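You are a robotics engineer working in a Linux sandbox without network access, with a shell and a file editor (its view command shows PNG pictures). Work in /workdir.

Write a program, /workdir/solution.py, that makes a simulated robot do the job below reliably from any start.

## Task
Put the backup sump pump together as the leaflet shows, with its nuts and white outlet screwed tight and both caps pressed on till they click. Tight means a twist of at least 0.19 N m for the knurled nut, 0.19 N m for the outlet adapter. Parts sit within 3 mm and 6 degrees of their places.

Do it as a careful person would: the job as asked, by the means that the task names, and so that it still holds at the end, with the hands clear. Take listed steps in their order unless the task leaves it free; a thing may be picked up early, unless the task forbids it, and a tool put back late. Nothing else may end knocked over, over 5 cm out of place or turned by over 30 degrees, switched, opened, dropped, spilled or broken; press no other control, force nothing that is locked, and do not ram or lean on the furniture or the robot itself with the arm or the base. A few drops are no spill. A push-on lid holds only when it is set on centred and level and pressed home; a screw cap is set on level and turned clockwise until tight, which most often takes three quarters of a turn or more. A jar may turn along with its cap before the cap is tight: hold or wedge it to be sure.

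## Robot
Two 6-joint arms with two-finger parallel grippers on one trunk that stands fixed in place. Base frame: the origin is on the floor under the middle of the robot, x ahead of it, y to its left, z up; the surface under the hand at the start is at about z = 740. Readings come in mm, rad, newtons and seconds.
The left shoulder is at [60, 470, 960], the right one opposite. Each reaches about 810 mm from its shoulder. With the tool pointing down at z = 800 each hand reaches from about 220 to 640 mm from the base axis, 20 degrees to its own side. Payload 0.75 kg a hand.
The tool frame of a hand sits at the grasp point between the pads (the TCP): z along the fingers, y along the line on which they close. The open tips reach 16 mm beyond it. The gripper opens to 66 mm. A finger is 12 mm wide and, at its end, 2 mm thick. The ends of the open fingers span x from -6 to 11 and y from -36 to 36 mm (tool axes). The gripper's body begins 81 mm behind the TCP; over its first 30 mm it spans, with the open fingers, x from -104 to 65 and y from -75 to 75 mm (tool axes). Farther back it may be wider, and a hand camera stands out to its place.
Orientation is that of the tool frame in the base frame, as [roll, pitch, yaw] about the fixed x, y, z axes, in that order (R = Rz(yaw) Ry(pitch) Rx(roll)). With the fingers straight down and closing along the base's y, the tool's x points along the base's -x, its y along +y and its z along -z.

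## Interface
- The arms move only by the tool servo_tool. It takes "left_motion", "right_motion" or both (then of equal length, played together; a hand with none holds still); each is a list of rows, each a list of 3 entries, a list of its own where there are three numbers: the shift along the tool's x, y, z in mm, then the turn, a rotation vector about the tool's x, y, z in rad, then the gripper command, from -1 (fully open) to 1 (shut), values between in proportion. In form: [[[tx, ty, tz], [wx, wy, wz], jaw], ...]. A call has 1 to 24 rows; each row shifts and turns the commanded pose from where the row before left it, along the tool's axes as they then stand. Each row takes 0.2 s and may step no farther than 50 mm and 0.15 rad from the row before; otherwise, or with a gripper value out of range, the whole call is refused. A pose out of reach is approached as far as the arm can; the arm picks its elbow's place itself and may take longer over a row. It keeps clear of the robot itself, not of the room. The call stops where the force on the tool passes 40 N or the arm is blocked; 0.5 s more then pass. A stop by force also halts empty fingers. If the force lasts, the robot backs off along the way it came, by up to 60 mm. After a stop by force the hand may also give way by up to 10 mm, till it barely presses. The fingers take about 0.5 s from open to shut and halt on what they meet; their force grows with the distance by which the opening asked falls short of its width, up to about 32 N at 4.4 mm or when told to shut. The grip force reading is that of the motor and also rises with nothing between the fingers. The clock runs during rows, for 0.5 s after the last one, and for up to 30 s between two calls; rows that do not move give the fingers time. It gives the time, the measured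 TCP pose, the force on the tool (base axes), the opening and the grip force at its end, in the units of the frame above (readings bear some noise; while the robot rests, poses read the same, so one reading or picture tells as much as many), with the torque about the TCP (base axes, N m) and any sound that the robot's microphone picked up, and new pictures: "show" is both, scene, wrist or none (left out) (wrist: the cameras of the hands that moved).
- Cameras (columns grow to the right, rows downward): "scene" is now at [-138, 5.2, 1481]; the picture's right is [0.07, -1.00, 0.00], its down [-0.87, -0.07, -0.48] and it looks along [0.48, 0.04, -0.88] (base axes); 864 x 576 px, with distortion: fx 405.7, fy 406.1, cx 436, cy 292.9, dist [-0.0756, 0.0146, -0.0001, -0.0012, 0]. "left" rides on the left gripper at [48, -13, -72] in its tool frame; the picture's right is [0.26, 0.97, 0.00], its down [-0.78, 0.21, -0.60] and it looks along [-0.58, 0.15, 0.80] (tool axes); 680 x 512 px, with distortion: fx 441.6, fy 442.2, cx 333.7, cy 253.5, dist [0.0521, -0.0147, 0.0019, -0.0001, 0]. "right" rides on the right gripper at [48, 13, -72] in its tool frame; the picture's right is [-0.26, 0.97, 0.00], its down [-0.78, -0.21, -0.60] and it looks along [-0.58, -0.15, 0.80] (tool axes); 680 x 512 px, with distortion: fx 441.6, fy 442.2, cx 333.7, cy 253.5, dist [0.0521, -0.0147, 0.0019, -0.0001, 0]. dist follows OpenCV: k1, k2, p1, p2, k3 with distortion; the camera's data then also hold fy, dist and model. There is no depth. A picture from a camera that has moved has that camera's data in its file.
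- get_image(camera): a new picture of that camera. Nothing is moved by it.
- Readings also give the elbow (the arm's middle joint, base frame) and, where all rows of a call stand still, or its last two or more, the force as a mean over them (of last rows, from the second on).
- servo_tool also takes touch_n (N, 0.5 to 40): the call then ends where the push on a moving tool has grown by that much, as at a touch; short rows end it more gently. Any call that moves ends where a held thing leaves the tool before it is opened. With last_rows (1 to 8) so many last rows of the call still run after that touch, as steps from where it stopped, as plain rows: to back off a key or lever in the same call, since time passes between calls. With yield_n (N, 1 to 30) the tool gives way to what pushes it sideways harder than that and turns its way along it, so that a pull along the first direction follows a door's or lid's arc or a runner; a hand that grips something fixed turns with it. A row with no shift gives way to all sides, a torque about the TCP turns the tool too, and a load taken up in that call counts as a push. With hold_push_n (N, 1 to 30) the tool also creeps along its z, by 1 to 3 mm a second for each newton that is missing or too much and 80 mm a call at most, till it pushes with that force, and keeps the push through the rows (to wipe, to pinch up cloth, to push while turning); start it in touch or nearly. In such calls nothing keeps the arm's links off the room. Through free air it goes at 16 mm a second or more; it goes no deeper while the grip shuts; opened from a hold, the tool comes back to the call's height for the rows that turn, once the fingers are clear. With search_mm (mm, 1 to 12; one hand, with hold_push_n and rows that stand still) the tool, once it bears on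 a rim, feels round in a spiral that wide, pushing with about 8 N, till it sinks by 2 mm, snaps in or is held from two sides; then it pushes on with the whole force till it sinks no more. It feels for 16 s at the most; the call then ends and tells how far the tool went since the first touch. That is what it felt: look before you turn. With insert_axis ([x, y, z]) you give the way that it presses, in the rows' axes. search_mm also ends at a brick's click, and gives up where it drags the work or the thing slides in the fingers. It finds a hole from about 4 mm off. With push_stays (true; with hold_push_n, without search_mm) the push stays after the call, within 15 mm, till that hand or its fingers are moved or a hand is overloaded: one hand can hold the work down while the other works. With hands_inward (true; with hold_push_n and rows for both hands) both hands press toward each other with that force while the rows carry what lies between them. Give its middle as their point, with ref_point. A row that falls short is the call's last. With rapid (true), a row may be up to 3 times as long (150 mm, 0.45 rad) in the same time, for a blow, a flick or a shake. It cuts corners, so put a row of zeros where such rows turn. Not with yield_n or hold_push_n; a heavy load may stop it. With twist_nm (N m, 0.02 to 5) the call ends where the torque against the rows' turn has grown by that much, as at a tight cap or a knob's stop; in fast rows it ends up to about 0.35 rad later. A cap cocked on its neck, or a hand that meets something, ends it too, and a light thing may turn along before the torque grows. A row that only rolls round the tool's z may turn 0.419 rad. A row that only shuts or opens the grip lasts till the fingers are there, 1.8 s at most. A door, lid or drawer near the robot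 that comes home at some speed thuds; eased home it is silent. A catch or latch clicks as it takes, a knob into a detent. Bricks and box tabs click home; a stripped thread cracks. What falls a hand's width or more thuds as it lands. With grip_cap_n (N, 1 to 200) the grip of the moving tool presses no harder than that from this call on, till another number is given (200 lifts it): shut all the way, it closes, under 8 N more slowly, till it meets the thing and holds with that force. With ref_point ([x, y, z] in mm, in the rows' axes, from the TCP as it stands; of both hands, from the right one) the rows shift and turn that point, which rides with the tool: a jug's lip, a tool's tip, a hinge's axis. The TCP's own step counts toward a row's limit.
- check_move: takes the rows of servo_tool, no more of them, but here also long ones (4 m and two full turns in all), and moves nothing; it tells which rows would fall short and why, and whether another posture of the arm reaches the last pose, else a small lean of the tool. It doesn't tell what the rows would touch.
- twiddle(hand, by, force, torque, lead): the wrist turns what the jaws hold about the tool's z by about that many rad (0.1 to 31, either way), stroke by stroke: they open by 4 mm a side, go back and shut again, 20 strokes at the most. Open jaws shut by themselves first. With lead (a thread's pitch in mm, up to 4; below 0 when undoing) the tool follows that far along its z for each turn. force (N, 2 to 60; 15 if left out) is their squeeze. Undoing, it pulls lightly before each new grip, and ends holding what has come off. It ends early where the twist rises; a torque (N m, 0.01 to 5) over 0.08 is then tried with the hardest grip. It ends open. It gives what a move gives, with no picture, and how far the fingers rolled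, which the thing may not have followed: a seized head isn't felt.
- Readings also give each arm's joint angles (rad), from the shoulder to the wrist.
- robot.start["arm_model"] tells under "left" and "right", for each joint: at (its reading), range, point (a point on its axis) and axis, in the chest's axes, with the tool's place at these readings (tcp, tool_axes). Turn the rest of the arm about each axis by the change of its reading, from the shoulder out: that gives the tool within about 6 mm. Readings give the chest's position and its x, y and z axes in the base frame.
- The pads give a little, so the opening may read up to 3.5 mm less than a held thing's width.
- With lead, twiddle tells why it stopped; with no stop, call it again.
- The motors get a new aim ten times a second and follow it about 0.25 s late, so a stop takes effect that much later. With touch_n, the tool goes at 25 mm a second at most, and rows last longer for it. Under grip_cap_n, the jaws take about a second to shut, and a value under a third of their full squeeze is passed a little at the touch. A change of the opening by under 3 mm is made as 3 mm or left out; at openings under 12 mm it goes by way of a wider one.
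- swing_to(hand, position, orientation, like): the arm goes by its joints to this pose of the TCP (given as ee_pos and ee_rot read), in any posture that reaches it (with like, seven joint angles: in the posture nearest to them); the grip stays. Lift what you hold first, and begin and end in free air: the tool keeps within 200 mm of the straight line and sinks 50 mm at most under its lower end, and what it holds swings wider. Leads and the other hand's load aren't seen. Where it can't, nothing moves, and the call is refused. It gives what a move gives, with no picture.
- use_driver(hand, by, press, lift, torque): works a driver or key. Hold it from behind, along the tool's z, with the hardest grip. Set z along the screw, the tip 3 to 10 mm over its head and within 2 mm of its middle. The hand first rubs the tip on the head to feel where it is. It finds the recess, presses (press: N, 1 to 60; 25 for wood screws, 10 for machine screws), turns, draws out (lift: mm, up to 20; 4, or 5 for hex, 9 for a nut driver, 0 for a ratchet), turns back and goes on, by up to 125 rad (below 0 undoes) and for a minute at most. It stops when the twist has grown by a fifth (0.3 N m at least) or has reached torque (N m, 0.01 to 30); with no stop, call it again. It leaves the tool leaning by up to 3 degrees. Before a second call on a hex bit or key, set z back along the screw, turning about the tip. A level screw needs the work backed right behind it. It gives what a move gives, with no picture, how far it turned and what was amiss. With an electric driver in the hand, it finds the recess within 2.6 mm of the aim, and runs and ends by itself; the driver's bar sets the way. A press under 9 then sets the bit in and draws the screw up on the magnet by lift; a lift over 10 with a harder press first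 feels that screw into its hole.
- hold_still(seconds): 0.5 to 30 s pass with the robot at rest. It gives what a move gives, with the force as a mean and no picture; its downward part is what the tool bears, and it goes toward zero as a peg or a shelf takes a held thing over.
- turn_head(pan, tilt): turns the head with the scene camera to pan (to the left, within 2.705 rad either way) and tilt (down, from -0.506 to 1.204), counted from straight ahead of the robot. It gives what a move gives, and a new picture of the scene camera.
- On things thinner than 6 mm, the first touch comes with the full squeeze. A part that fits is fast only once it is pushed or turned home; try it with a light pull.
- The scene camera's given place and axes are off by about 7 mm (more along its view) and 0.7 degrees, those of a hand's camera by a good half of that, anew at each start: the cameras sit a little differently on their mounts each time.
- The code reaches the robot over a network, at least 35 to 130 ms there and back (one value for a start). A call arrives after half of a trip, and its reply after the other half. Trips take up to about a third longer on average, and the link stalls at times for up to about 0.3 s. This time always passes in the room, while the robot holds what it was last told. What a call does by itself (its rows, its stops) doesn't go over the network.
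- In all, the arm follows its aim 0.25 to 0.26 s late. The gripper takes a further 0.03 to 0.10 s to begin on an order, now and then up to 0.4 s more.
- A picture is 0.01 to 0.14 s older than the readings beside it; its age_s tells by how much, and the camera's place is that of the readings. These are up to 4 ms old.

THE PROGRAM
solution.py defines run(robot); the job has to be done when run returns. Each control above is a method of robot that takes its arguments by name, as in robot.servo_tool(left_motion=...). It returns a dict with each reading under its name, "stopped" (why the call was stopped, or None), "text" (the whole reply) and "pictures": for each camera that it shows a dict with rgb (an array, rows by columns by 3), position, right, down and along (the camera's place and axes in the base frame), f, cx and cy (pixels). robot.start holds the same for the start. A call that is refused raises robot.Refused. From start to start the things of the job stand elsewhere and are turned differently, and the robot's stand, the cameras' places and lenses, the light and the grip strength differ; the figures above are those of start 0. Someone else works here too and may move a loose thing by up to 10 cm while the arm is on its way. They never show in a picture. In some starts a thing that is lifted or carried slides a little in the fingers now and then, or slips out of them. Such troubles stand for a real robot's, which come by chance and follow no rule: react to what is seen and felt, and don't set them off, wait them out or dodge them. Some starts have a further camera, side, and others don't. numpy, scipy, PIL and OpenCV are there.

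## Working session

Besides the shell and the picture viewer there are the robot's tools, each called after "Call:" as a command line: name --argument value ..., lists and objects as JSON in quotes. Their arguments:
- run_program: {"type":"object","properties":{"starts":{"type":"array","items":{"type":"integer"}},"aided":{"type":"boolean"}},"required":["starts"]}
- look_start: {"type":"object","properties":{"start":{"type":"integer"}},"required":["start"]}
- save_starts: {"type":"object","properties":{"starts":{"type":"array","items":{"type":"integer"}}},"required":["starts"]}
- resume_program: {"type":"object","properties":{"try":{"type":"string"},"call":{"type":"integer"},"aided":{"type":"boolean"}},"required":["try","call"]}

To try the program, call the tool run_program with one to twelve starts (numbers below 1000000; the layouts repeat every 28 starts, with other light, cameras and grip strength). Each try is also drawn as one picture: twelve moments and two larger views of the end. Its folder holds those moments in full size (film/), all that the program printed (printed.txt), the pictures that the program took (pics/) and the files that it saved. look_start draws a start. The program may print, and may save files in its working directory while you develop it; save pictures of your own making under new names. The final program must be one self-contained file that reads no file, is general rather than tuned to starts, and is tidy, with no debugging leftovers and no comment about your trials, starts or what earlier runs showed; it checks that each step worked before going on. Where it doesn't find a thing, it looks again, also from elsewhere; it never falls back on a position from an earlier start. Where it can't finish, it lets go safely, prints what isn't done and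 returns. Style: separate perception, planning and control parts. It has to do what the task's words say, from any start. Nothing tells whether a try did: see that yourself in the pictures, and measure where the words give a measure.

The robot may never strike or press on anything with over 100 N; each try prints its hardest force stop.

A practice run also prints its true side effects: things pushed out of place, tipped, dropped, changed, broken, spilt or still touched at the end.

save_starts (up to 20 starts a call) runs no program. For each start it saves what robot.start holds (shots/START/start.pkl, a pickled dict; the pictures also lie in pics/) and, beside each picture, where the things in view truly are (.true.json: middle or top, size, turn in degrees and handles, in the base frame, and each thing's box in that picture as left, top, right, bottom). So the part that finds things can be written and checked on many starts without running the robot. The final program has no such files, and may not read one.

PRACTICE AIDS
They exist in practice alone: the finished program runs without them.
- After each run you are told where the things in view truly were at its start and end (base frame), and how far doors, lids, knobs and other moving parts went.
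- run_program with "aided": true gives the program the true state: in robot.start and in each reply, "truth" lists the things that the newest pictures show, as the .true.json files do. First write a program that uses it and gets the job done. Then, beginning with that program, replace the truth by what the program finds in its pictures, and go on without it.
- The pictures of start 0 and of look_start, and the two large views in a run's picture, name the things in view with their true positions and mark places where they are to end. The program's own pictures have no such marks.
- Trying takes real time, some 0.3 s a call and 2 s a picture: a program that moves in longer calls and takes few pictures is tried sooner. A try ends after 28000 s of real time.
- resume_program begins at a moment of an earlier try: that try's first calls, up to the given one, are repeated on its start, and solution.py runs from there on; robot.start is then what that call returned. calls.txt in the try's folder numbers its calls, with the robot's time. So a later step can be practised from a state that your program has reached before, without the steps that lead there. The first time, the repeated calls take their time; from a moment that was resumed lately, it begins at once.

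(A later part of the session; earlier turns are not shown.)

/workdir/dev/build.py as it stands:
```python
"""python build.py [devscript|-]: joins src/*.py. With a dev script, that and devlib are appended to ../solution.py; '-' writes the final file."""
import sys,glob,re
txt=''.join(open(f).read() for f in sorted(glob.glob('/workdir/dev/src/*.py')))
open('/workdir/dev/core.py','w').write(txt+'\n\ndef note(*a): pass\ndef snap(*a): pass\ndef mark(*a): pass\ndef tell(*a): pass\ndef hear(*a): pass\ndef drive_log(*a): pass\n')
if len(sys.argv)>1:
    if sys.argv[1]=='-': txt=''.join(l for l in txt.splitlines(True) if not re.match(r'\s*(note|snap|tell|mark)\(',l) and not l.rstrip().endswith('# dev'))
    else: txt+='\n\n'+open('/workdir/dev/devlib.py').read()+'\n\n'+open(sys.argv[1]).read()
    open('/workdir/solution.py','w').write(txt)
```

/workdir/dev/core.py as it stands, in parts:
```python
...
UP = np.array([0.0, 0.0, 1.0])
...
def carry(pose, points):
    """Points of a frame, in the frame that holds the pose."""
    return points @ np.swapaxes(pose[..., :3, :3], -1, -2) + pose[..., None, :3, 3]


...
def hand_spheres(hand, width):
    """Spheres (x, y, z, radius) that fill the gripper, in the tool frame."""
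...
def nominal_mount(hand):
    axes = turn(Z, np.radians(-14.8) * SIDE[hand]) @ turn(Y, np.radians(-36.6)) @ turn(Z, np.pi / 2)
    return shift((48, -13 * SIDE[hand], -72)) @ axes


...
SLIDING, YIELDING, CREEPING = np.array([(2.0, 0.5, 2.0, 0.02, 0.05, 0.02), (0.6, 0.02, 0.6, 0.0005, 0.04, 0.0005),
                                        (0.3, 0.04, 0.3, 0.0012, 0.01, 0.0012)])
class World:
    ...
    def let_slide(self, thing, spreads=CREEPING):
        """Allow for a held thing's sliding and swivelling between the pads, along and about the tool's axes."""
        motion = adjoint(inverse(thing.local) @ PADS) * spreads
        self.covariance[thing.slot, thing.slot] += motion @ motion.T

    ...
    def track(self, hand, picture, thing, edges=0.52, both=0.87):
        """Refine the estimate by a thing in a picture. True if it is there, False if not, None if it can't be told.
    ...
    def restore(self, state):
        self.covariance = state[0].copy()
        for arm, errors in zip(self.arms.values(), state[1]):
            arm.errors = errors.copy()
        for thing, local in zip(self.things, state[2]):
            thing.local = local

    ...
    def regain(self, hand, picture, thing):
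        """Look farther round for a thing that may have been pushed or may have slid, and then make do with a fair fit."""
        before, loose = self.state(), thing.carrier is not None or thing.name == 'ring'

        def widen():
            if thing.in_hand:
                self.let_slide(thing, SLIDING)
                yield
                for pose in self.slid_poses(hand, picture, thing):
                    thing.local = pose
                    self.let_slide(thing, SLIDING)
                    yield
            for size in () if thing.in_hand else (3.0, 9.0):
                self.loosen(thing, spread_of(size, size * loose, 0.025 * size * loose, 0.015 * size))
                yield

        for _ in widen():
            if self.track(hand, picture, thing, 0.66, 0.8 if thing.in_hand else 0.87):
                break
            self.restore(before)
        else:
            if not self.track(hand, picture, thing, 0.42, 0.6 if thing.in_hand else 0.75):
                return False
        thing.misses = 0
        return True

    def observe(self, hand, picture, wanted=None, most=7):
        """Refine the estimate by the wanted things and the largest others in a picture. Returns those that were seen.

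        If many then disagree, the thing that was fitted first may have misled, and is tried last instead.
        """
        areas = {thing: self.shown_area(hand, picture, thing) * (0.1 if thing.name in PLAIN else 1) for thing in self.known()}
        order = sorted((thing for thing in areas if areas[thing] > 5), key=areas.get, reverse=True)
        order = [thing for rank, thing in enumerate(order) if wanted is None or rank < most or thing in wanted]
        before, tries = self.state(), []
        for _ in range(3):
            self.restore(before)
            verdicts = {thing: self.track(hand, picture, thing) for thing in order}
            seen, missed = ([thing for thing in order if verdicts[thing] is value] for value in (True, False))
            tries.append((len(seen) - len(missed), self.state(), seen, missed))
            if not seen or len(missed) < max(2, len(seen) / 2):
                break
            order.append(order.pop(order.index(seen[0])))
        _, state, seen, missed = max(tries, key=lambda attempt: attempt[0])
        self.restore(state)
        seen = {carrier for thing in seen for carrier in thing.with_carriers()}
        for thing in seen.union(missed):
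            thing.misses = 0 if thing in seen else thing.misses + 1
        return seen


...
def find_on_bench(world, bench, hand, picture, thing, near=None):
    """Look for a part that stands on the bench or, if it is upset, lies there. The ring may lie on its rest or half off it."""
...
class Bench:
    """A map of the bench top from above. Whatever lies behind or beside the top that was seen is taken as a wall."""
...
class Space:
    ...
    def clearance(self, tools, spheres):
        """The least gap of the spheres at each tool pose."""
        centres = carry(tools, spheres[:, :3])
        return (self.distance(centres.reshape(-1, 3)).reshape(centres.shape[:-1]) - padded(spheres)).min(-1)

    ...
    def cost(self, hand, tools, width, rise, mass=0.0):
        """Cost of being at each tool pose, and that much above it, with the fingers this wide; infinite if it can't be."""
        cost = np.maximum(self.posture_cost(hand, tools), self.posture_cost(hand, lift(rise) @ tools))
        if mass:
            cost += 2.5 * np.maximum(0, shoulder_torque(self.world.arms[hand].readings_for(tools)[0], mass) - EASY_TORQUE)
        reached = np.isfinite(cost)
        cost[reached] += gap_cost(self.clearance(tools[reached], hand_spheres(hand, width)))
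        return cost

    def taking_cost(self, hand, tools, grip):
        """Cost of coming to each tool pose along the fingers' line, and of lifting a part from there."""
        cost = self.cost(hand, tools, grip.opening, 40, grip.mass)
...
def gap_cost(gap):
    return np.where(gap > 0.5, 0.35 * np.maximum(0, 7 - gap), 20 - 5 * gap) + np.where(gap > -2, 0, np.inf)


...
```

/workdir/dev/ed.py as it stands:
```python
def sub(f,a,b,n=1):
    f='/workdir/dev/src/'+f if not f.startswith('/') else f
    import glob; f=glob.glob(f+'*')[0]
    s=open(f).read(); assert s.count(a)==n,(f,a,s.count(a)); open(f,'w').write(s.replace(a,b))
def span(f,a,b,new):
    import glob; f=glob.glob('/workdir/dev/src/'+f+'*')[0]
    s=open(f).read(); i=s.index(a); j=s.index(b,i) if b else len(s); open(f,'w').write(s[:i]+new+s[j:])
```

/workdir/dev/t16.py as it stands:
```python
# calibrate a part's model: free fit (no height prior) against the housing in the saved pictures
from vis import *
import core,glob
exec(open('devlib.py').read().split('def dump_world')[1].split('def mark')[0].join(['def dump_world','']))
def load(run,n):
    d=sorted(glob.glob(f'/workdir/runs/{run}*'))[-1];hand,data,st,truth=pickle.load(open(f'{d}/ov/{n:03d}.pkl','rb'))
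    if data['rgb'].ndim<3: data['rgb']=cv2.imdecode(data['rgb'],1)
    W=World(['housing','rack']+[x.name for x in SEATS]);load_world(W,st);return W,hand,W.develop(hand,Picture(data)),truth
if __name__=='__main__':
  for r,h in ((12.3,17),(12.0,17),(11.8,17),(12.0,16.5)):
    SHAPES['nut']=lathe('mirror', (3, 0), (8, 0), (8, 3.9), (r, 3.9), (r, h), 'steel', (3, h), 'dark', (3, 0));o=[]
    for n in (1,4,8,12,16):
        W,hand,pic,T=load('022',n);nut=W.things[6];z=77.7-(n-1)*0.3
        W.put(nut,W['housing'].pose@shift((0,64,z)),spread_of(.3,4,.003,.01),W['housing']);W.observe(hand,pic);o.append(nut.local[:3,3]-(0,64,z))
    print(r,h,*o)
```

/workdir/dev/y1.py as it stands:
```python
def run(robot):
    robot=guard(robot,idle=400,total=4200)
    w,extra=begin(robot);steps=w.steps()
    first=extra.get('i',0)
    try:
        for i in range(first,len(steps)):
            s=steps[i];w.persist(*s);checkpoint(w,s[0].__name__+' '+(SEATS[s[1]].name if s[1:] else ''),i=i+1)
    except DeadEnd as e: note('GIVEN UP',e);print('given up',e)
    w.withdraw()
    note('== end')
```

```bash
cd /workdir/dev; cat > e8.py <<'EOF'
from ed import *
sub('50','''        cost[reached] += gap_cost(self.clearance(tools[reached], hand_spheres(hand, width)))
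        return cost
''','''        cost[reached] += gap_cost(self.clearance(tools[reached], hand_spheres(hand, width)))
        before_lens = np.c_[carry(nominal_mount(hand), np.outer((0, 12, 24), UP)), np.zeros(3)]
        cost[reached] += 0.5 * np.clip(10 - self.clearance(tools[reached], before_lens), 0, 15)
        return cost
''')
span('40','''        for _ in widen():
            if self.track''','''    def observe''','''        def fits_fairly():
            if not thing.in_hand:
                return self.track(hand, picture, thing, 0.42, 0.75)
            if self.track(hand, picture, thing, 0.42, 0.6):
                return True
            self.let_slide(thing, SLIDING)
            return self.track(hand, picture, thing, 0.5, 0.65)

        for _ in widen():
            if self.track(hand, picture, thing, 0.66, 0.8 if thing.in_hand else 0.87):
                break
            self.restore(before)
        else:
            if not fits_fairly():
                return False
        thing.misses = 0
        return True

''')
EOF
python e8.py; python build.py; (OMP_NUM_THREADS=1 timeout 560 python t18.py all > /tmp/t18.txt 2>&1; tail -32 /tmp/t18.txt | cut -c1-260)
```

```text
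12 [572.   9.] -> [481. 138.]  [nut left 0.0] [stop left 0.4] l112 l139 l165 l111 l113 l114 2.2s
     sha:r48=9 imp:l0=0 rin:l0=19 mot:l27=9 nut:r40=3(l100/0) nut:r40=5(l80/10) nut:l0=0(l120/0) pop:r0>l0=2 ada:r0>l0=0(l140/0) ris:r0>l0=0 rod:r27=5 bum:r27=3 flo:l27=1 cap:l34=4 sto:l18=2 3s
13 [522.  20.] -> [408.  33.]  [adapter right 0.2] r-159 r-132 l130 l156 l155 1.7s
     sha:r10=1 imp:l0=0 rin:l0=19 mot:l27=7 nut:l27=2(l120/0) nut:l0=0(l100/0) nut:r18=1(r100/0) pop:r18=3 ada:r0=0(r140/0) ris:r10=1 rod:r34=6 bum:r44=6 flo:r34=2 cap:l0=1 sto:r34=3 2s
14 [523.  28.] -> [430.  85.]  l136 l162 l135 l161 0.5s
     sha:r27=2 imp:l0=0 rin:l0=19 mot:l44=8 nut:l10=0(l120/0) nut:r44=4(l100/0) nut:r10=1(l120/0) pop:r40=5 ada:r0=1(r140/0) ris:r34=3 rod:r75H12 bum:l14=4 flo:r10>l0=0 cap:l0=1 sto:r0>l0=0 5s
15 [524.  93.] -> [453. 135.]  [nut left 0.0] l140 l140 l166 0.8s
     sha:r40=7 imp:l0=0 rin:l0=18 mot:l44=10 nut:l0=0(l120/0) nut:l0=0(l100/0) nut:l0=0(l120/0) pop:r18=3 ada:r18=2(l140/10) ris:r18=1 rod:r75H12 bum:l27=3 flo:r18>l0=0 cap:l0=1 sto:r0>l0=0 5s
16 [583. -45.] -> [382.  28.]  [nut left 0.4] [nut right 1.6] [nut left 0.2] [stop left 2.4] r-166 r-165 r-164 r-163 l127 l127 l127 l127 l153 5.6s
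     sha:r18=1 imp:l0=0 rin:l0=18 mot:l27=11 nut:r18=2(l80/10) nut:l0=0(l100/0) nut:l0=0(l120/0) pop:r0=2 ada:r14=1(r140/0) ris:r0=0 rod:r40=7 bum:r40>l34=4 flo:r29>l27=4 cap:l44=9 sto:l0=0 3s
17 [509.  49.] -> [442.  96.]  l136 l136 l162 0.3s
     sha:r27=3 imp:l0=0 rin:l0=19 mot:l27=7 nut:l10=0(l120/0) nut:r0>l0=0(l100/0) nut:l0=0(l120/0) pop:r10=2 ada:r10=1(r140/0) ris:r10=1 rod:r75H12 bum:r40>l27=3 flo:r10>l18=1 cap:l0=1 sto:r0>l0=0 5s
18 [503.  95.] -> [457. 163.]  [bumper left 0.9] l113 l114 l142 0.8s
     sha:r54=11 imp:l18=1 rin:l0=19 mot:l18=3 nut:l18=1(l120/0) nut:l0=1(l100/0) nut:r34=2(l120/0) pop:l10=2 ada:r27=2(l140/0) ris:r29=2 rod:r75H12 bum:l14=4 flo:r40>l0=0 cap:l0=1 sto:l0=0 5s
19 [502.  87.] -> [432. 131.]  l139 l139 l165 0.3s
     sha:r40=6 imp:l0=0 rin:l0=19 mot:l14=13 nut:l0=1(l120/0) nut:l34=3(l100/0) nut:l0=0(l120/0) pop:r10=3 ada:r40=4(l140/0) ris:r18=1 rod:r44H13 bum:r0>l27=3 flo:r0>l0=0 cap:l0=1 sto:l0=0 5s
20 [595.  62.] -> [478. 156.]  l168 l167 l166 l113 l114 l115 0.4s
     sha:r54=15 imp:l0=0 rin:l0=19 mot:l27=7 nut:l10=1(l120/0) nut:l27=2(l100/0) nut:l0=0(l120/0) pop:{rod 24}{right bench 20}{lean65 q[ 0.65  1.08  0.96 -1.23  1.27  1.96] at [ 344. -382.]}r34=4 ada:r27=2(l140/10) ris:r29=2 rod:r85H11 bum:r0>l27=3 flo:r10>l0=
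21 [603. 105.] -> [465. 130.]  [nut left 0.0] l172 l170 l169 l168 l167 0.9s
     sha:r40=7 imp:l0=0 rin:l0=19 mot:l27=8 nut:l10=0(l120/0) nut:r18>l0=0(l100/0) nut:l0=0(l120/0) pop:r18=3 ada:r27=2(l100/10) ris:r29=2 rod:r75H12 bum:l40=5 flo:r0>l0=0 cap:l10=2 sto:r0>l0=0 5s
22 [629. 106.] -> [480. 174.]  [nut left 0.2] [nut left 0.0] [nut left 0.0] l147 l147 l147 l173 l172 l144 1.8s
     sha:r54H24 imp:l0=0 rin:l0=18 mot:l44=12 nut:l0=0(l120/0) nut:l0=0(l100/0) nut:l0=0(l120/0) pop:{rod inf}{right bench 21}{lean45 q[ 0.54  1.    0.9  -0.79  0.8   1.24] at [ 496. -112.]}r48=9 ada:r27=2(l140/0) ris:r44=3 rod:r85H11 bum:r18>l27=3 flo:r10>l27
23 [518. 146.] -> [473. 178.]  [bumper left 1.1] l144 l144 0.7s
     sha:r63H16 imp:l0=0 rin:l0=19 mot:l18=3 nut:l0=0(l120/0) nut:l0=0(l100/0) nut:r40=3(l120/0) pop:l10=2 ada:r29=3(l140/0) ris:l18=1 rod:r75H12 bum:l44=4 flo:r10>l0=0 cap:l0=1 sto:r27>l0=0 5s
24 [449.  92.] -> [409. 131.]  l135 l135 0.2s
     sha:r34=6 imp:l27=2 rin:l0=19 mot:l29=5 nut:r40>l0=0(l100/0) nut:l10=1(l120/0) nut:r44=3(l120/0) pop:l40=6 ada:r0>l0=0(l140/0) ris:r0>l10=0 rod:r18=5 bum:r27=3 flo:r27=2 cap:l0=1 sto:r27=2 3s
25 [484.  49.] -> [454.  95.]  l109 l136 0.2s
     sha:r34=5 imp:l0=0 rin:l0=19 mot:l44=8 nut:l10=1(l75/0) nut:r44=5(l100/0) nut:l0=1(l120/0) pop:r10=3 ada:r10=1(r140/10) ris:r14=1 rod:r75H12 bum:r34>l27=3 flo:r40>l0=0 cap:l0=1 sto:r0>l0=0 5s
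26 [583.  38.] -> [455.  84.]  [riser right 0.0] [nut left 0.0] l166 l165 l164 r-129 l108 l135 2.1s
     sha:r27=3 imp:l0=0 rin:l0=19 mot:l34=16 nut:l10=1(l75/10) nut:l0=0(l100/0) nut:l0=0(l120/0) pop:r27=21 ada:r10=1(r140/0) ris:r10=0 rod:r75H12 bum:r34>l27=3 flo:r0>l18=1 cap:l0=1 sto:r0>l0=0 5s
27 [485. 159.] -> [463. 176.]  l143 0.1s
     sha:l48=8 imp:l0=0 rin:l0=19 mot:l27=4 nut:l10=1(l120/0) nut:l0=0(l100/0) nut:l10=1(l120/0) pop:l10=2 ada:l0=1(l140/0) ris:r29=3 rod:r75H12 bum:r10>l27=3 flo:r0>l0=0 cap:l18=2 sto:r0>l0=0 5s
```

```bash
cd /workdir/dev; for s in 0 1 3 8 9; do echo "== $s"; W=130 ./lg 047_start$s | awk '/===== tighten/{if(l)print l; l=""; t=1} /===== [a-z]+$/{if(l)print l; l=""; t=0} t&&/stroke h/{for(i=1;i<=NF;i++) if($i=="twist") l=l" "$(i+1)} END{if(l)print l}'; done; W=170 ./lg 047_start1 | grep -E "lowered|=====" | sed -n '/nut/,$p' | cut -c1-110 | head -40
```

```text
== 0
 0.28 0.29 0.34
 0.02 0.06 0.15 0.21 0.16 0.04 0.09 0.14 0.29
 0.22 0.39
 0.13 0.05 0.28 0.37
 0.13 0.09 0.27 0.29
 0.22 0.36
 0.36
== 1
 0.24 0.28 0.37
 0.11 0.05 0.01 0.08 0.04 0.07 -0.0 0.0 0.02 0.06 0.13 0.17 0.18 0.25 0.17 0.29
 0.22 0.38
 0.07 0.09 0.32
 0.45
 0.19 0.4
 0.4
== 3
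 0.08 0.19 0.32
 0.29
 0.24 0.2 0.07 0.24 0.31
 0.11 0.21 0.41
 0.27 0.19 0.06 0.22 0.33
 0.3
 0.39
== 8
 0.25 0.36
 0.2 0.4
 0.18 0.21 0.41
 0.19 0.4
 0.17 0.36
 0.17 0.21 0.41
 0.38
== 9
 0.28 0.34
 0.24 0.36
 0.04 0.21 0.4
 0.1 0.31
 0.18 0.37
 0.06 0.22 0.39
 0.36
 378.7 [real 387] ===== nut
 410.0   lowered [0.4 0.3 5.1] tilt 1.84 [3.8, -3.0, 7.4]
 531.9 [real 626] ===== nut
 576.5   lowered [-1.1  0.2 10.9] tilt 0.5 [-1.9, 0.6, 7.7]
 582.8   lowered [ 0.3 -0.8  5. ] tilt 0.57 [-2.2, -2.5, 5.6]
 736.0 [real 918] ===== nut
 771.1   lowered [-0.4  1.   4.9] tilt 2.21 [1.9, 3.0, 6.9]
 902.6 [real 1218] ===== tighten nut 6
 915.5 [real 1241] ===== tighten nut 5
 951.2 [real 1320] ===== tighten nut 4
 968.0 [real 1343] ===== tighten nut 6
 988.9 [real 1371] ===== tighten nut 5
1003.6 [real 1387] ===== tighten nut 4
1021.1 [real 1409] ===== poppet
1060.2   lowered [ 1.5 -0.3  6.3] tilt 0.62 [1.7, 1.7, 1.9]
1061.8   lowered [ 0.  -0.5 -0.2] tilt 0.58 [-1.3, -1.7, 6.4]
1066.2 [real 1452] ===== adapter
1093.3   lowered [0.4 0.3 6.1] tilt 0.14 [4.6, 3.4, 10.1]
1177.6 [real 1644] ===== tighten adapter 8
1191.4 [real 1665] ===== riser
1223.1   lowered [-2.2  3.2 22.2] tilt 0.35 [4.3, 4.9, 14.3]
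1228.5   lowered [-0.  -0.4 11.3] tilt 0.44 [11.8, 13.7, -0.9]
1230.5   lowered [ 0.1 -0.2  0.1] tilt 0.34 [-2.7, -2.5, 5.9]
1235.3 [real 1728] ===== rod
1302.7   lowered [-0.3  0.3 12.9] tilt 0.09 [0.0, -0.9, 2.4]
1304.7   lowered [ 1.2  2.3 -1.9] tilt 1.13 [1.6, -0.7, 2.7]
1309.7 [real 1808] ===== bumper
1350.5   lowered [ -0.3  -0.1 104.6] tilt 0.25 [1.3, -0.5, 3.5]
1355.6   lowered [ 0.9 -1.2  3.3] tilt 0.27 [2.2, -1.2, 3.0]
1360.1 [real 1874] ===== float
1388.7   lowered [-0.1  0.5 89.5] tilt 0.1 [0.1, -0.6, 3.7]
1393.3   lowered [-0.3  0.5  0.2] tilt 0.1 [0.0, 0.2, 10.8]
1398.1 [real 1924] ===== cap
1429.7   lowered [-1.1 -0.2  1.9] tilt 0.14 [1.7, -0.4, 3.0]
1431.2   lowered [-0.4  0.4  1.6] tilt 0.25 [-8.6, 5.8, 1.6]
1439.6 [real 1992] ===== stop
1482.2   lowered [-0.5  0.1  1.9] tilt 0.45 [4.0, -2.9, 8.2]
1483.7   lowered [-0.4 -0.5  2. ] tilt 0.17 [12.9, -7.3, 0.5]
```

```bash
cd /workdir/dev; grep -c "sto:" /tmp/t18.txt; grep -c -i "inf\b\|error" /tmp/t18.txt; cat > t52.py <<'EOF'
from t16 import *
W,hand,pic,T=load('047_start2',58);W.observe(hand,pic);th=W['impeller'];B=Bench();B.margin[:]=100
print(find_on_bench(W,B,hand,pic,th,np.array([423,462,766.])),th.known and th.place)
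W,hand,pic,T=load('047_start0',161);th=W['adapter'];print(W.regain(hand,pic,th))
EOF
python t52.py | tail -5; python build.py y1.py
```

```text
28
2
True [424.12 463.38 739.82]
True
```

Call:
run_program --starts '[11,12,13,14,15,16,17,19]' --aided true

```text
start 11: the program ran to its end; ended at 1511 s after 665 calls; force stops 0; side effects: none; picture: runs/048_start11/film.png
truly, at the start (base frame, mm): pump housing middle [508.0, 142.0, 782.0], turned -108.0 degrees; impeller shaft middle [590.0, -95.0, 782.0], turned -90.0 degrees; impeller middle [602.0, 623.0, 766.0], turned 148.0 degrees; seal ring middle [380.0, 367.0, 755.0], turned -89.0 degrees; pump motor middle [557.0, 418.0, 776.0], turned 98.0 degrees; check poppet middle [442.0, -333.0, 759.0], turned 162.0 degrees; riser pipe middle [407.0, -89.0, 780.0], turned -61.0 degrees; float rod middle [590.0, -215.0, 811.0], turned -90.0 degrees; float bumper middle [658.0, -172.0, 747.0], turned 99.0 degrees; float middle [437.0, -218.0, 765.0], turned 79.0 degrees; knurled nut middle [298.0, 227.0, 748.0], turned 162.0 degrees; knurled nut middle [345.0, 181.0, 748.0], turned -72.0 degrees; knurled nut middle [358.0, 32.0, 748.0], turned 63.0 degrees; terminal cap middle [385.0, 547.0, 750.0], turned -145.0 degrees; outlet adapter middle [729.0, -222.0, 763.0], turned 13.0 degrees; float stop middle [590.0, -287.0, 749.0], turned -100.0 degrees
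truly, at the end (base frame, mm): pump housing middle [483.0, 159.0, 782.0], turned -106.0 degrees; impeller shaft middle [485.0, 165.0, 784.0], turned 17.0 degrees; impeller middle [485.0, 165.0, 790.0], turned 95.0 degrees; seal ring middle [485.0, 165.0, 789.0], turned -66.0 degrees; pump motor middle [493.0, 163.0, 828.0], turned -106.0 degrees; check poppet middle [452.0, 52.0, 795.0], turned -80.0 degrees; riser pipe middle [451.0, 52.0, 855.0], turned -31.0 degrees; float rod middle [517.0, 277.0, 815.0], turned 71.0 degrees; float bumper middle [517.0, 276.0, 777.0], turned 0.0 degrees; float middle [518.0, 276.0, 809.0], turned 146.0 degrees; knurled nut middle [438.0, 121.0, 820.0], turned 100.0 degrees; knurled nut middle [469.0, 227.0, 820.0], turned -73.0 degrees; knurled nut middle [546.0, 147.0, 820.0], turned 28.0 degrees; terminal cap middle [484.0, 166.0, 864.0], turned 159.0 degrees; outlet adapter middle [451.0, 52.0, 814.0], turned 18.0 degrees; float stop middle [517.0, 277.0, 882.0], turned -49.0 degrees

start 12: the program ran to its end; ended at 1666 s after 699 calls; force stops 1, the hardest at 40 N; side effects: none; picture: runs/048_start12/film.png
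truly, at the start (base frame, mm): pump housing middle [572.0, 15.0, 782.0], turned 92.0 degrees; impeller shaft middle [590.0, -195.0, 782.0], turned -90.0 degrees; impeller middle [363.0, 434.0, 766.0], turned 24.0 degrees; seal ring middle [353.0, 216.0, 750.0], turned -86.0 degrees; pump motor middle [579.0, 247.0, 776.0], turned -172.0 degrees; check poppet middle [319.0, -273.0, 759.0], turned 4.0 degrees; riser pipe middle [467.0, -272.0, 780.0], turned 178.0 degrees; float rod middle [590.0, -315.0, 811.0], turned -90.0 degrees; float bumper middle [669.0, -283.0, 747.0], turned -74.0 degrees; float middle [433.0, -84.0, 765.0], turned 20.0 degrees; knurled nut middle [410.0, -245.0, 748.0], turned 64.0 degrees; knurled nut middle [458.0, -166.0, 748.0], turned 112.0 degrees; knurled nut middle [400.0, 124.0, 748.0], turned -126.0 degrees; terminal cap middle [717.0, 315.0, 750.0], turned -94.0 degrees; outlet adapter middle [497.0, -348.0, 763.0], turned 59.0 degrees; float stop middle [447.0, 76.0, 749.0], turned 121.0 degrees
truly, at the end (base frame, mm): pump housing middle [465.0, 120.0, 782.0], turned 96.0 degrees; pump motor middle [456.0, 113.0, 828.0], turned 96.0 degrees; riser pipe middle [454.0, 232.0, 855.0], turned -146.0 degrees; float rod middle [478.0, -1.0, 815.0], turned -53.0 degrees; float middle [478.0, -1.0, 809.0], turned -19.0 degrees; knurled nut middle [503.0, 62.0, 820.0], turned -176.0 degrees; knurled nut middle [492.0, 172.0, 820.0], turned 107.0 degrees; knurled nut middle [402.0, 108.0, 820.0], turned -154.0 degrees; terminal cap middle [466.0, 114.0, 864.0], turned -148.0 degrees; outlet adapter middle [454.0, 231.0, 814.0], turned 153.0 degrees; float stop middle [478.0, -1.0, 882.0], turned 82.0 degrees

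start 13: the program ran to its end; ended at 1625 s after 682 calls; force stops 0; side effects: none; picture: runs/048_start13/film.png
truly, at the start (base frame, mm): pump housing middle [525.0, 15.0, 782.0], turned -63.0 degrees; impeller shaft middle [590.0, -195.0, 782.0], turned -90.0 degrees; impeller middle [332.0, 435.0, 766.0], turned 168.0 degrees; seal ring middle [375.0, 285.0, 755.0], turned -90.0 degrees; pump motor middle [536.0, 282.0, 776.0], turned -74.0 degrees; check poppet middle [677.0, -318.0, 759.0], turned 100.0 degrees; riser pipe middle [479.0, -353.0, 780.0], turned -154.0 degrees; float rod middle [590.0, -315.0, 811.0], turned -90.0 degrees; float bumper middle [345.0, -226.0, 747.0], turned -35.0 degrees; float middle [617.0, -417.0, 765.0], turned -120.0 degrees; knurled nut middle [343.0, -133.0, 748.0], turned -108.0 degrees; knurled nut middle [359.0, 188.0, 748.0], turned 21.0 degrees; knurled nut middle [292.0, 124.0, 748.0], turned 62.0 degrees; terminal cap middle [604.0, 482.0, 750.0], turned 11.0 degrees; outlet adapter middle [337.0, -18.0, 763.0], turned 30.0 degrees; float stop middle [406.0, -276.0, 749.0], turned -80.0 degrees
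truly, at the end (base frame, mm): pump housing middle [399.0, 45.0, 782.0], turned -51.0 degrees; impeller shaft middle [395.0, 50.0, 784.0], turned -64.0 degrees; impeller middle [395.0, 50.0, 791.0], turned 115.0 degrees; seal ring middle [394.0, 49.0, 789.0], turned -148.0 degrees; pump motor middle [403.0, 56.0, 828.0], turned -51.0 degrees; check poppet middle [470.0, -41.0, 795.0], turned 117.0 degrees; riser pipe middle [470.0, -42.0, 855.0], turned -85.0 degrees; float rod middle [321.0, 140.0, 815.0], turned 12.0 degrees; float bumper middle [321.0, 139.0, 777.0], turned 78.0 degrees; float middle [321.0, 140.0, 809.0], turned 6.0 degrees; knurled nut middle [405.0, -13.0, 820.0], turned -84.0 degrees; knurled nut middle [444.0, 90.0, 820.0], turned 8.0 degrees; knurled nut middle [335.0, 72.0, 820.0], turned 5.0 degrees; terminal cap middle [395.0, 50.0, 864.0], turned -32.0 degrees; outlet adapter middle [470.0, -41.0, 814.0], turned 76.0 degrees; float stop middle [321.0, 140.0, 882.0], turned 116.0 degrees

start 14: the program ran to its end; ended at 1270 s after 421 calls; force stops 1, the hardest at 40 N; side effects: none; picture: runs/048_start14/film.png
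truly, at the start (base frame, mm): pump housing middle [523.0, 22.0, 782.0], turned -89.0 degrees; impeller shaft middle [590.0, -195.0, 782.0], turned -90.0 degrees; impeller middle [341.0, 457.0, 766.0], turned 100.0 degrees; seal ring middle [375.0, 285.0, 755.0], turned -90.0 degrees; pump motor middle [553.0, 249.0, 776.0], turned -2.0 degrees; check poppet middle [642.0, -71.0, 759.0], turned -102.0 degrees; riser pipe middle [709.0, -248.0, 780.0], turned 135.0 degrees; float rod middle [590.0, -315.0, 811.0], turned -90.0 degrees; float bumper middle [308.0, 100.0, 747.0], turned 4.0 degrees; float middle [661.0, -355.0, 765.0], turned -168.0 degrees; knurled nut middle [332.0, -34.0, 748.0], turned 121.0 degrees; knurled nut middle [526.0, -270.0, 748.0], turned 148.0 degrees; knurled nut middle [311.0, -135.0, 748.0], turned -83.0 degrees; terminal cap middle [625.0, 437.0, 750.0], turned -139.0 degrees; outlet adapter middle [441.0, -287.0, 763.0], turned 40.0 degrees; float stop middle [515.0, -191.0, 749.0], turned 116.0 degrees
truly, at the end (base frame, mm): pump housing middle [422.0, 80.0, 782.0], turned -75.0 degrees; impeller shaft middle [420.0, 86.0, 784.0], turned -87.0 degrees; impeller middle [420.0, 86.0, 790.0], turned 58.0 degrees; seal ring middle [421.0, 86.0, 789.0], turned -71.0 degrees; pump motor middle [430.0, 88.0, 828.0], turned -76.0 degrees; check poppet middle [642.0, -71.0, 759.0], turned -102.0 degrees; riser pipe middle [709.0, -248.0, 780.0], turned 135.0 degrees; float rod middle [590.0, -315.0, 811.0], turned -90.0 degrees; float bumper middle [308.0, 100.0, 747.0], turned 4.0 degrees; float middle [661.0, -355.0, 765.0], turned -168.0 degrees; knurled nut middle [482.0, 102.0, 820.0], turned 101.0 degrees; knurled nut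 middle [480.0, -101.0, 748.0], turned -99.0 degrees; knurled nut middle [375.0, 131.0, 820.0], turned -90.0 degrees; terminal cap middle [625.0, 437.0, 750.0], turned -139.0 degrees; outlet adapter middle [441.0, -287.0, 763.0], turned 40.0 degrees; float stop middle [515.0, -191.0, 749.0], turned 116.0 degrees
given up not found: nut

start 15: the program ran to its end; ended at 1530 s after 680 calls; force stops 0; side effects: none; picture: runs/048_start15/film.png
truly, at the start (base frame, mm): pump housing middle [524.0, 87.0, 782.0], turned -89.0 degrees; impeller shaft middle [640.0, -145.0, 782.0], turned -90.0 degrees; impeller middle [491.0, 508.0, 766.0], turned -109.0 degrees; seal ring middle [463.0, 337.0, 750.0], turned -87.0 degrees; pump motor middle [627.0, 351.0, 776.0], turned -173.0 degrees; check poppet middle [403.0, -218.0, 759.0], turned -140.0 degrees; riser pipe middle [564.0, -121.0, 780.0], turned 162.0 degrees; float rod middle [640.0, -265.0, 811.0], turned -90.0 degrees; float bumper middle [368.0, -100.0, 747.0], turned -87.0 degrees; float middle [695.0, -347.0, 765.0], turned 4.0 degrees; knurled nut middle [410.0, 135.0, 748.0], turned 164.0 degrees; knurled nut middle [341.0, 189.0, 748.0], turned 25.0 degrees; knurled nut middle [350.0, 87.0, 748.0], turned 116.0 degrees; terminal cap middle [639.0, 511.0, 750.0], turned 113.0 degrees; outlet adapter middle [480.0, -321.0, 763.0], turned -148.0 degrees; float stop middle [530.0, -192.0, 749.0], turned -31.0 degrees
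truly, at the end (base frame, mm): pump housing middle [439.0, 125.0, 782.0], turned -84.0 degrees; seal ring middle [439.0, 131.0, 789.0], turned -116.0 degrees; pump motor middle [449.0, 132.0, 828.0], turned -84.0 degrees; riser pipe middle [451.0, 14.0, 855.0], turned -177.0 degrees; float rod middle [426.0, 246.0, 815.0], turned 61.0 degrees; float middle [426.0, 247.0, 809.0], turned -5.0 degrees; knurled nut middle [401.0, 183.0, 820.0], turned 159.0 degrees; knurled nut middle [413.0, 73.0, 820.0], turned -66.0 degrees; knurled nut middle [502.0, 138.0, 820.0], turned 161.0 degrees; terminal cap middle [439.0, 131.0, 864.0], turned 31.0 degrees; outlet adapter middle [452.0, 14.0, 814.0], turned -43.0 degrees; float stop middle [426.0, 246.0, 882.0], turned 6.0 degrees; utility light switch middle [600.0, -596.0, 1204.0], turned to 50.0 degrees (shut 0.0, open 50.0)
truly, parts that move: utility light switch turns from 0 (shut) to 50 (open) degrees: 50 at the start, 50 to 50 on the way, 50 at the end

start 16: the program ran to its end; ended at 1780 s after 731 calls; force stops 1, the hardest at 40 N; side effects: none; picture: runs/048_start16/film.png
truly, at the start (base frame, mm): pump housing middle [582.0, -51.0, 782.0], turned -99.0 degrees; impeller shaft middle [640.0, -245.0, 782.0], turned -90.0 degrees; impeller middle [443.0, 420.0, 766.0], turned 129.0 degrees; seal ring middle [425.0, 235.0, 755.0], turned -90.0 degrees; pump motor middle [587.0, 216.0, 776.0], turned -30.0 degrees; check poppet middle [603.0, -333.0, 759.0], turned 164.0 degrees; riser pipe middle [558.0, -232.0, 780.0], turned -10.0 degrees; float rod middle [640.0, -365.0, 811.0], turned -90.0 degrees; float bumper middle [502.0, -456.0, 747.0], turned 137.0 degrees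; float middle [463.0, -371.0, 765.0], turned -134.0 degrees; knurled nut middle [440.0, -194.0, 748.0], turned -151.0 degrees; knurled nut middle [368.0, 123.0, 748.0], turned -60.0 degrees; knurled nut middle [404.0, -25.0, 748.0], turned 133.0 degrees; terminal cap middle [769.0, 342.0, 750.0], turned 82.0 degrees; outlet adapter middle [630.0, -498.0, 763.0], turned 10.0 degrees; float stop middle [455.0, -27.0, 749.0], turned -133.0 degrees
truly, at the end (base frame, mm): pump housing middle [356.0, -9.0, 782.0], turned -72.0 degrees; impeller shaft middle [354.0, -3.0, 784.0], turned -60.0 degrees; impeller middle [354.0, -2.0, 790.0], turned 61.0 degrees; seal ring middle [354.0, -3.0, 789.0], turned -141.0 degrees; pump motor middle [364.0, 0.0, 828.0], turned -72.0 degrees; check poppet middle [391.0, -116.0, 795.0], turned -139.0 degrees; riser pipe middle [391.0, -115.0, 855.0], turned 2.0 degrees; float rod middle [318.0, 107.0, 815.0], turned -50.0 degrees; float bumper middle [317.0, 107.0, 777.0], turned 126.0 degrees; float middle [318.0, 107.0, 809.0], turned -145.0 degrees; knurled nut middle [341.0, -66.0, 820.0], turned -144.0 degrees; knurled nut middle [415.0, 17.0, 820.0], turned 13.0 degrees; knurled nut middle [306.0, 40.0, 820.0], turned -172.0 degrees; terminal cap middle [354.0, -3.0, 864.0], turned -11.0 degrees; outlet adapter middle [391.0, -115.0, 814.0], turned 122.0 degrees; float stop middle [318.0, 107.0, 882.0], turned -17.0 degrees

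start 17: the program ran to its end; ended at 1747 s after 750 calls; force stops 0; side effects: none; picture: runs/048_start17/film.png
truly, at the start (base frame, mm): pump housing middle [509.0, 43.0, 782.0], turned -94.0 degrees; impeller shaft middle [640.0, -145.0, 782.0], turned -90.0 degrees; impeller middle [500.0, 493.0, 766.0], turned -170.0 degrees; seal ring middle [427.0, 303.0, 755.0], turned -89.0 degrees; pump motor middle [576.0, 290.0, 776.0], turned -93.0 degrees; check poppet middle [552.0, -392.0, 759.0], turned 60.0 degrees; riser pipe middle [343.0, -119.0, 780.0], turned 88.0 degrees; float rod middle [640.0, -265.0, 811.0], turned -90.0 degrees; float bumper middle [738.0, -273.0, 747.0], turned -38.0 degrees; float middle [652.0, -345.0, 765.0], turned 36.0 degrees; knurled nut middle [619.0, 401.0, 748.0], turned -111.0 degrees; knurled nut middle [558.0, -195.0, 748.0], turned -16.0 degrees; knurled nut middle [376.0, 206.0, 748.0], turned 116.0 degrees; terminal cap middle [406.0, 507.0, 750.0], turned 10.0 degrees; outlet adapter middle [480.0, -329.0, 763.0], turned 8.0 degrees; float stop middle [497.0, -263.0, 749.0], turned -159.0 degrees
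truly, at the end (base frame, mm): pump housing middle [427.0, 88.0, 782.0], turned -88.0 degrees; impeller shaft middle [427.0, 94.0, 784.0], turned -67.0 degrees; impeller middle [427.0, 94.0, 790.0], turned 135.0 degrees; seal ring middle [427.0, 94.0, 789.0], turned 163.0 degrees; pump motor middle [437.0, 94.0, 828.0], turned -88.0 degrees; check poppet middle [430.0, -25.0, 795.0], turned 106.0 degrees; riser pipe middle [431.0, -24.0, 855.0], turned 113.0 degrees; float rod middle [423.0, 210.0, 815.0], turned -121.0 degrees; float bumper middle [424.0, 210.0, 777.0], turned 145.0 degrees; float middle [423.0, 210.0, 809.0], turned -41.0 degrees; knurled nut middle [491.0, 96.0, 820.0], turned -147.0 degrees; knurled nut middle [397.0, 37.0, 820.0], turned -98.0 degrees; knurled nut middle [394.0, 148.0, 820.0], turned 58.0 degrees; terminal cap middle [427.0, 94.0, 864.0], turned -55.0 degrees; outlet adapter middle [431.0, -24.0, 814.0], turned 98.0 degrees; float stop middle [423.0, 210.0, 882.0], turned -38.0 degrees

start 19: the program ran to its end; ended at 1549 s after 675 calls; force stops 1, the hardest at 40 N; side effects: none; picture: runs/048_start19/film.png
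truly, at the start (base frame, mm): pump housing middle [501.0, 81.0, 782.0], turned -95.0 degrees; impeller shaft middle [590.0, -145.0, 782.0], turned -90.0 degrees; impeller middle [348.0, 470.0, 766.0], turned -54.0 degrees; seal ring middle [375.0, 335.0, 755.0], turned -90.0 degrees; pump motor middle [653.0, 397.0, 776.0], turned 148.0 degrees; check poppet middle [453.0, -257.0, 759.0], turned 25.0 degrees; riser pipe middle [620.0, -370.0, 780.0], turned 35.0 degrees; float rod middle [590.0, -265.0, 811.0], turned -90.0 degrees; float bumper middle [514.0, -101.0, 747.0], turned 83.0 degrees; float middle [479.0, -162.0, 765.0], turned -39.0 degrees; knurled nut middle [384.0, 236.0, 748.0], turned -95.0 degrees; knurled nut middle [379.0, -143.0, 748.0], turned 45.0 degrees; knurled nut middle [318.0, 205.0, 748.0], turned 90.0 degrees; terminal cap middle [497.0, 485.0, 750.0], turned 60.0 degrees; outlet adapter middle [710.0, -205.0, 763.0], turned -136.0 degrees; float stop middle [317.0, 45.0, 749.0], turned 54.0 degrees
truly, at the end (base frame, mm): pump housing middle [430.0, 88.0, 782.0], turned -86.0 degrees; impeller shaft middle [430.0, 94.0, 784.0], turned -107.0 degrees; impeller middle [429.0, 94.0, 790.0], turned -95.0 degrees; seal ring middle [431.0, 93.0, 789.0], turned -82.0 degrees; pump motor middle [439.0, 95.0, 828.0], turned -86.0 degrees; check poppet middle [437.0, -24.0, 795.0], turned 140.0 degrees; riser pipe middle [437.0, -24.0, 855.0], turned 69.0 degrees; float rod middle [422.0, 210.0, 815.0], turned -67.0 degrees; float bumper middle [422.0, 210.0, 777.0], turned 49.0 degrees; float middle [423.0, 209.0, 809.0], turned 2.0 degrees; knurled nut middle [494.0, 98.0, 820.0], turned -9.0 degrees; knurled nut middle [401.0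, 37.0, 820.0], turned 147.0 degrees; knurled nut middle [394.0, 147.0, 820.0], turned 89.0 degrees; terminal cap middle [429.0, 94.0, 864.0], turned -12.0 degrees; outlet adapter middle [437.0, -24.0, 814.0], turned -143.0 degrees; float stop middle [422.0, 210.0, 882.0], turned 124.0 degrees
```

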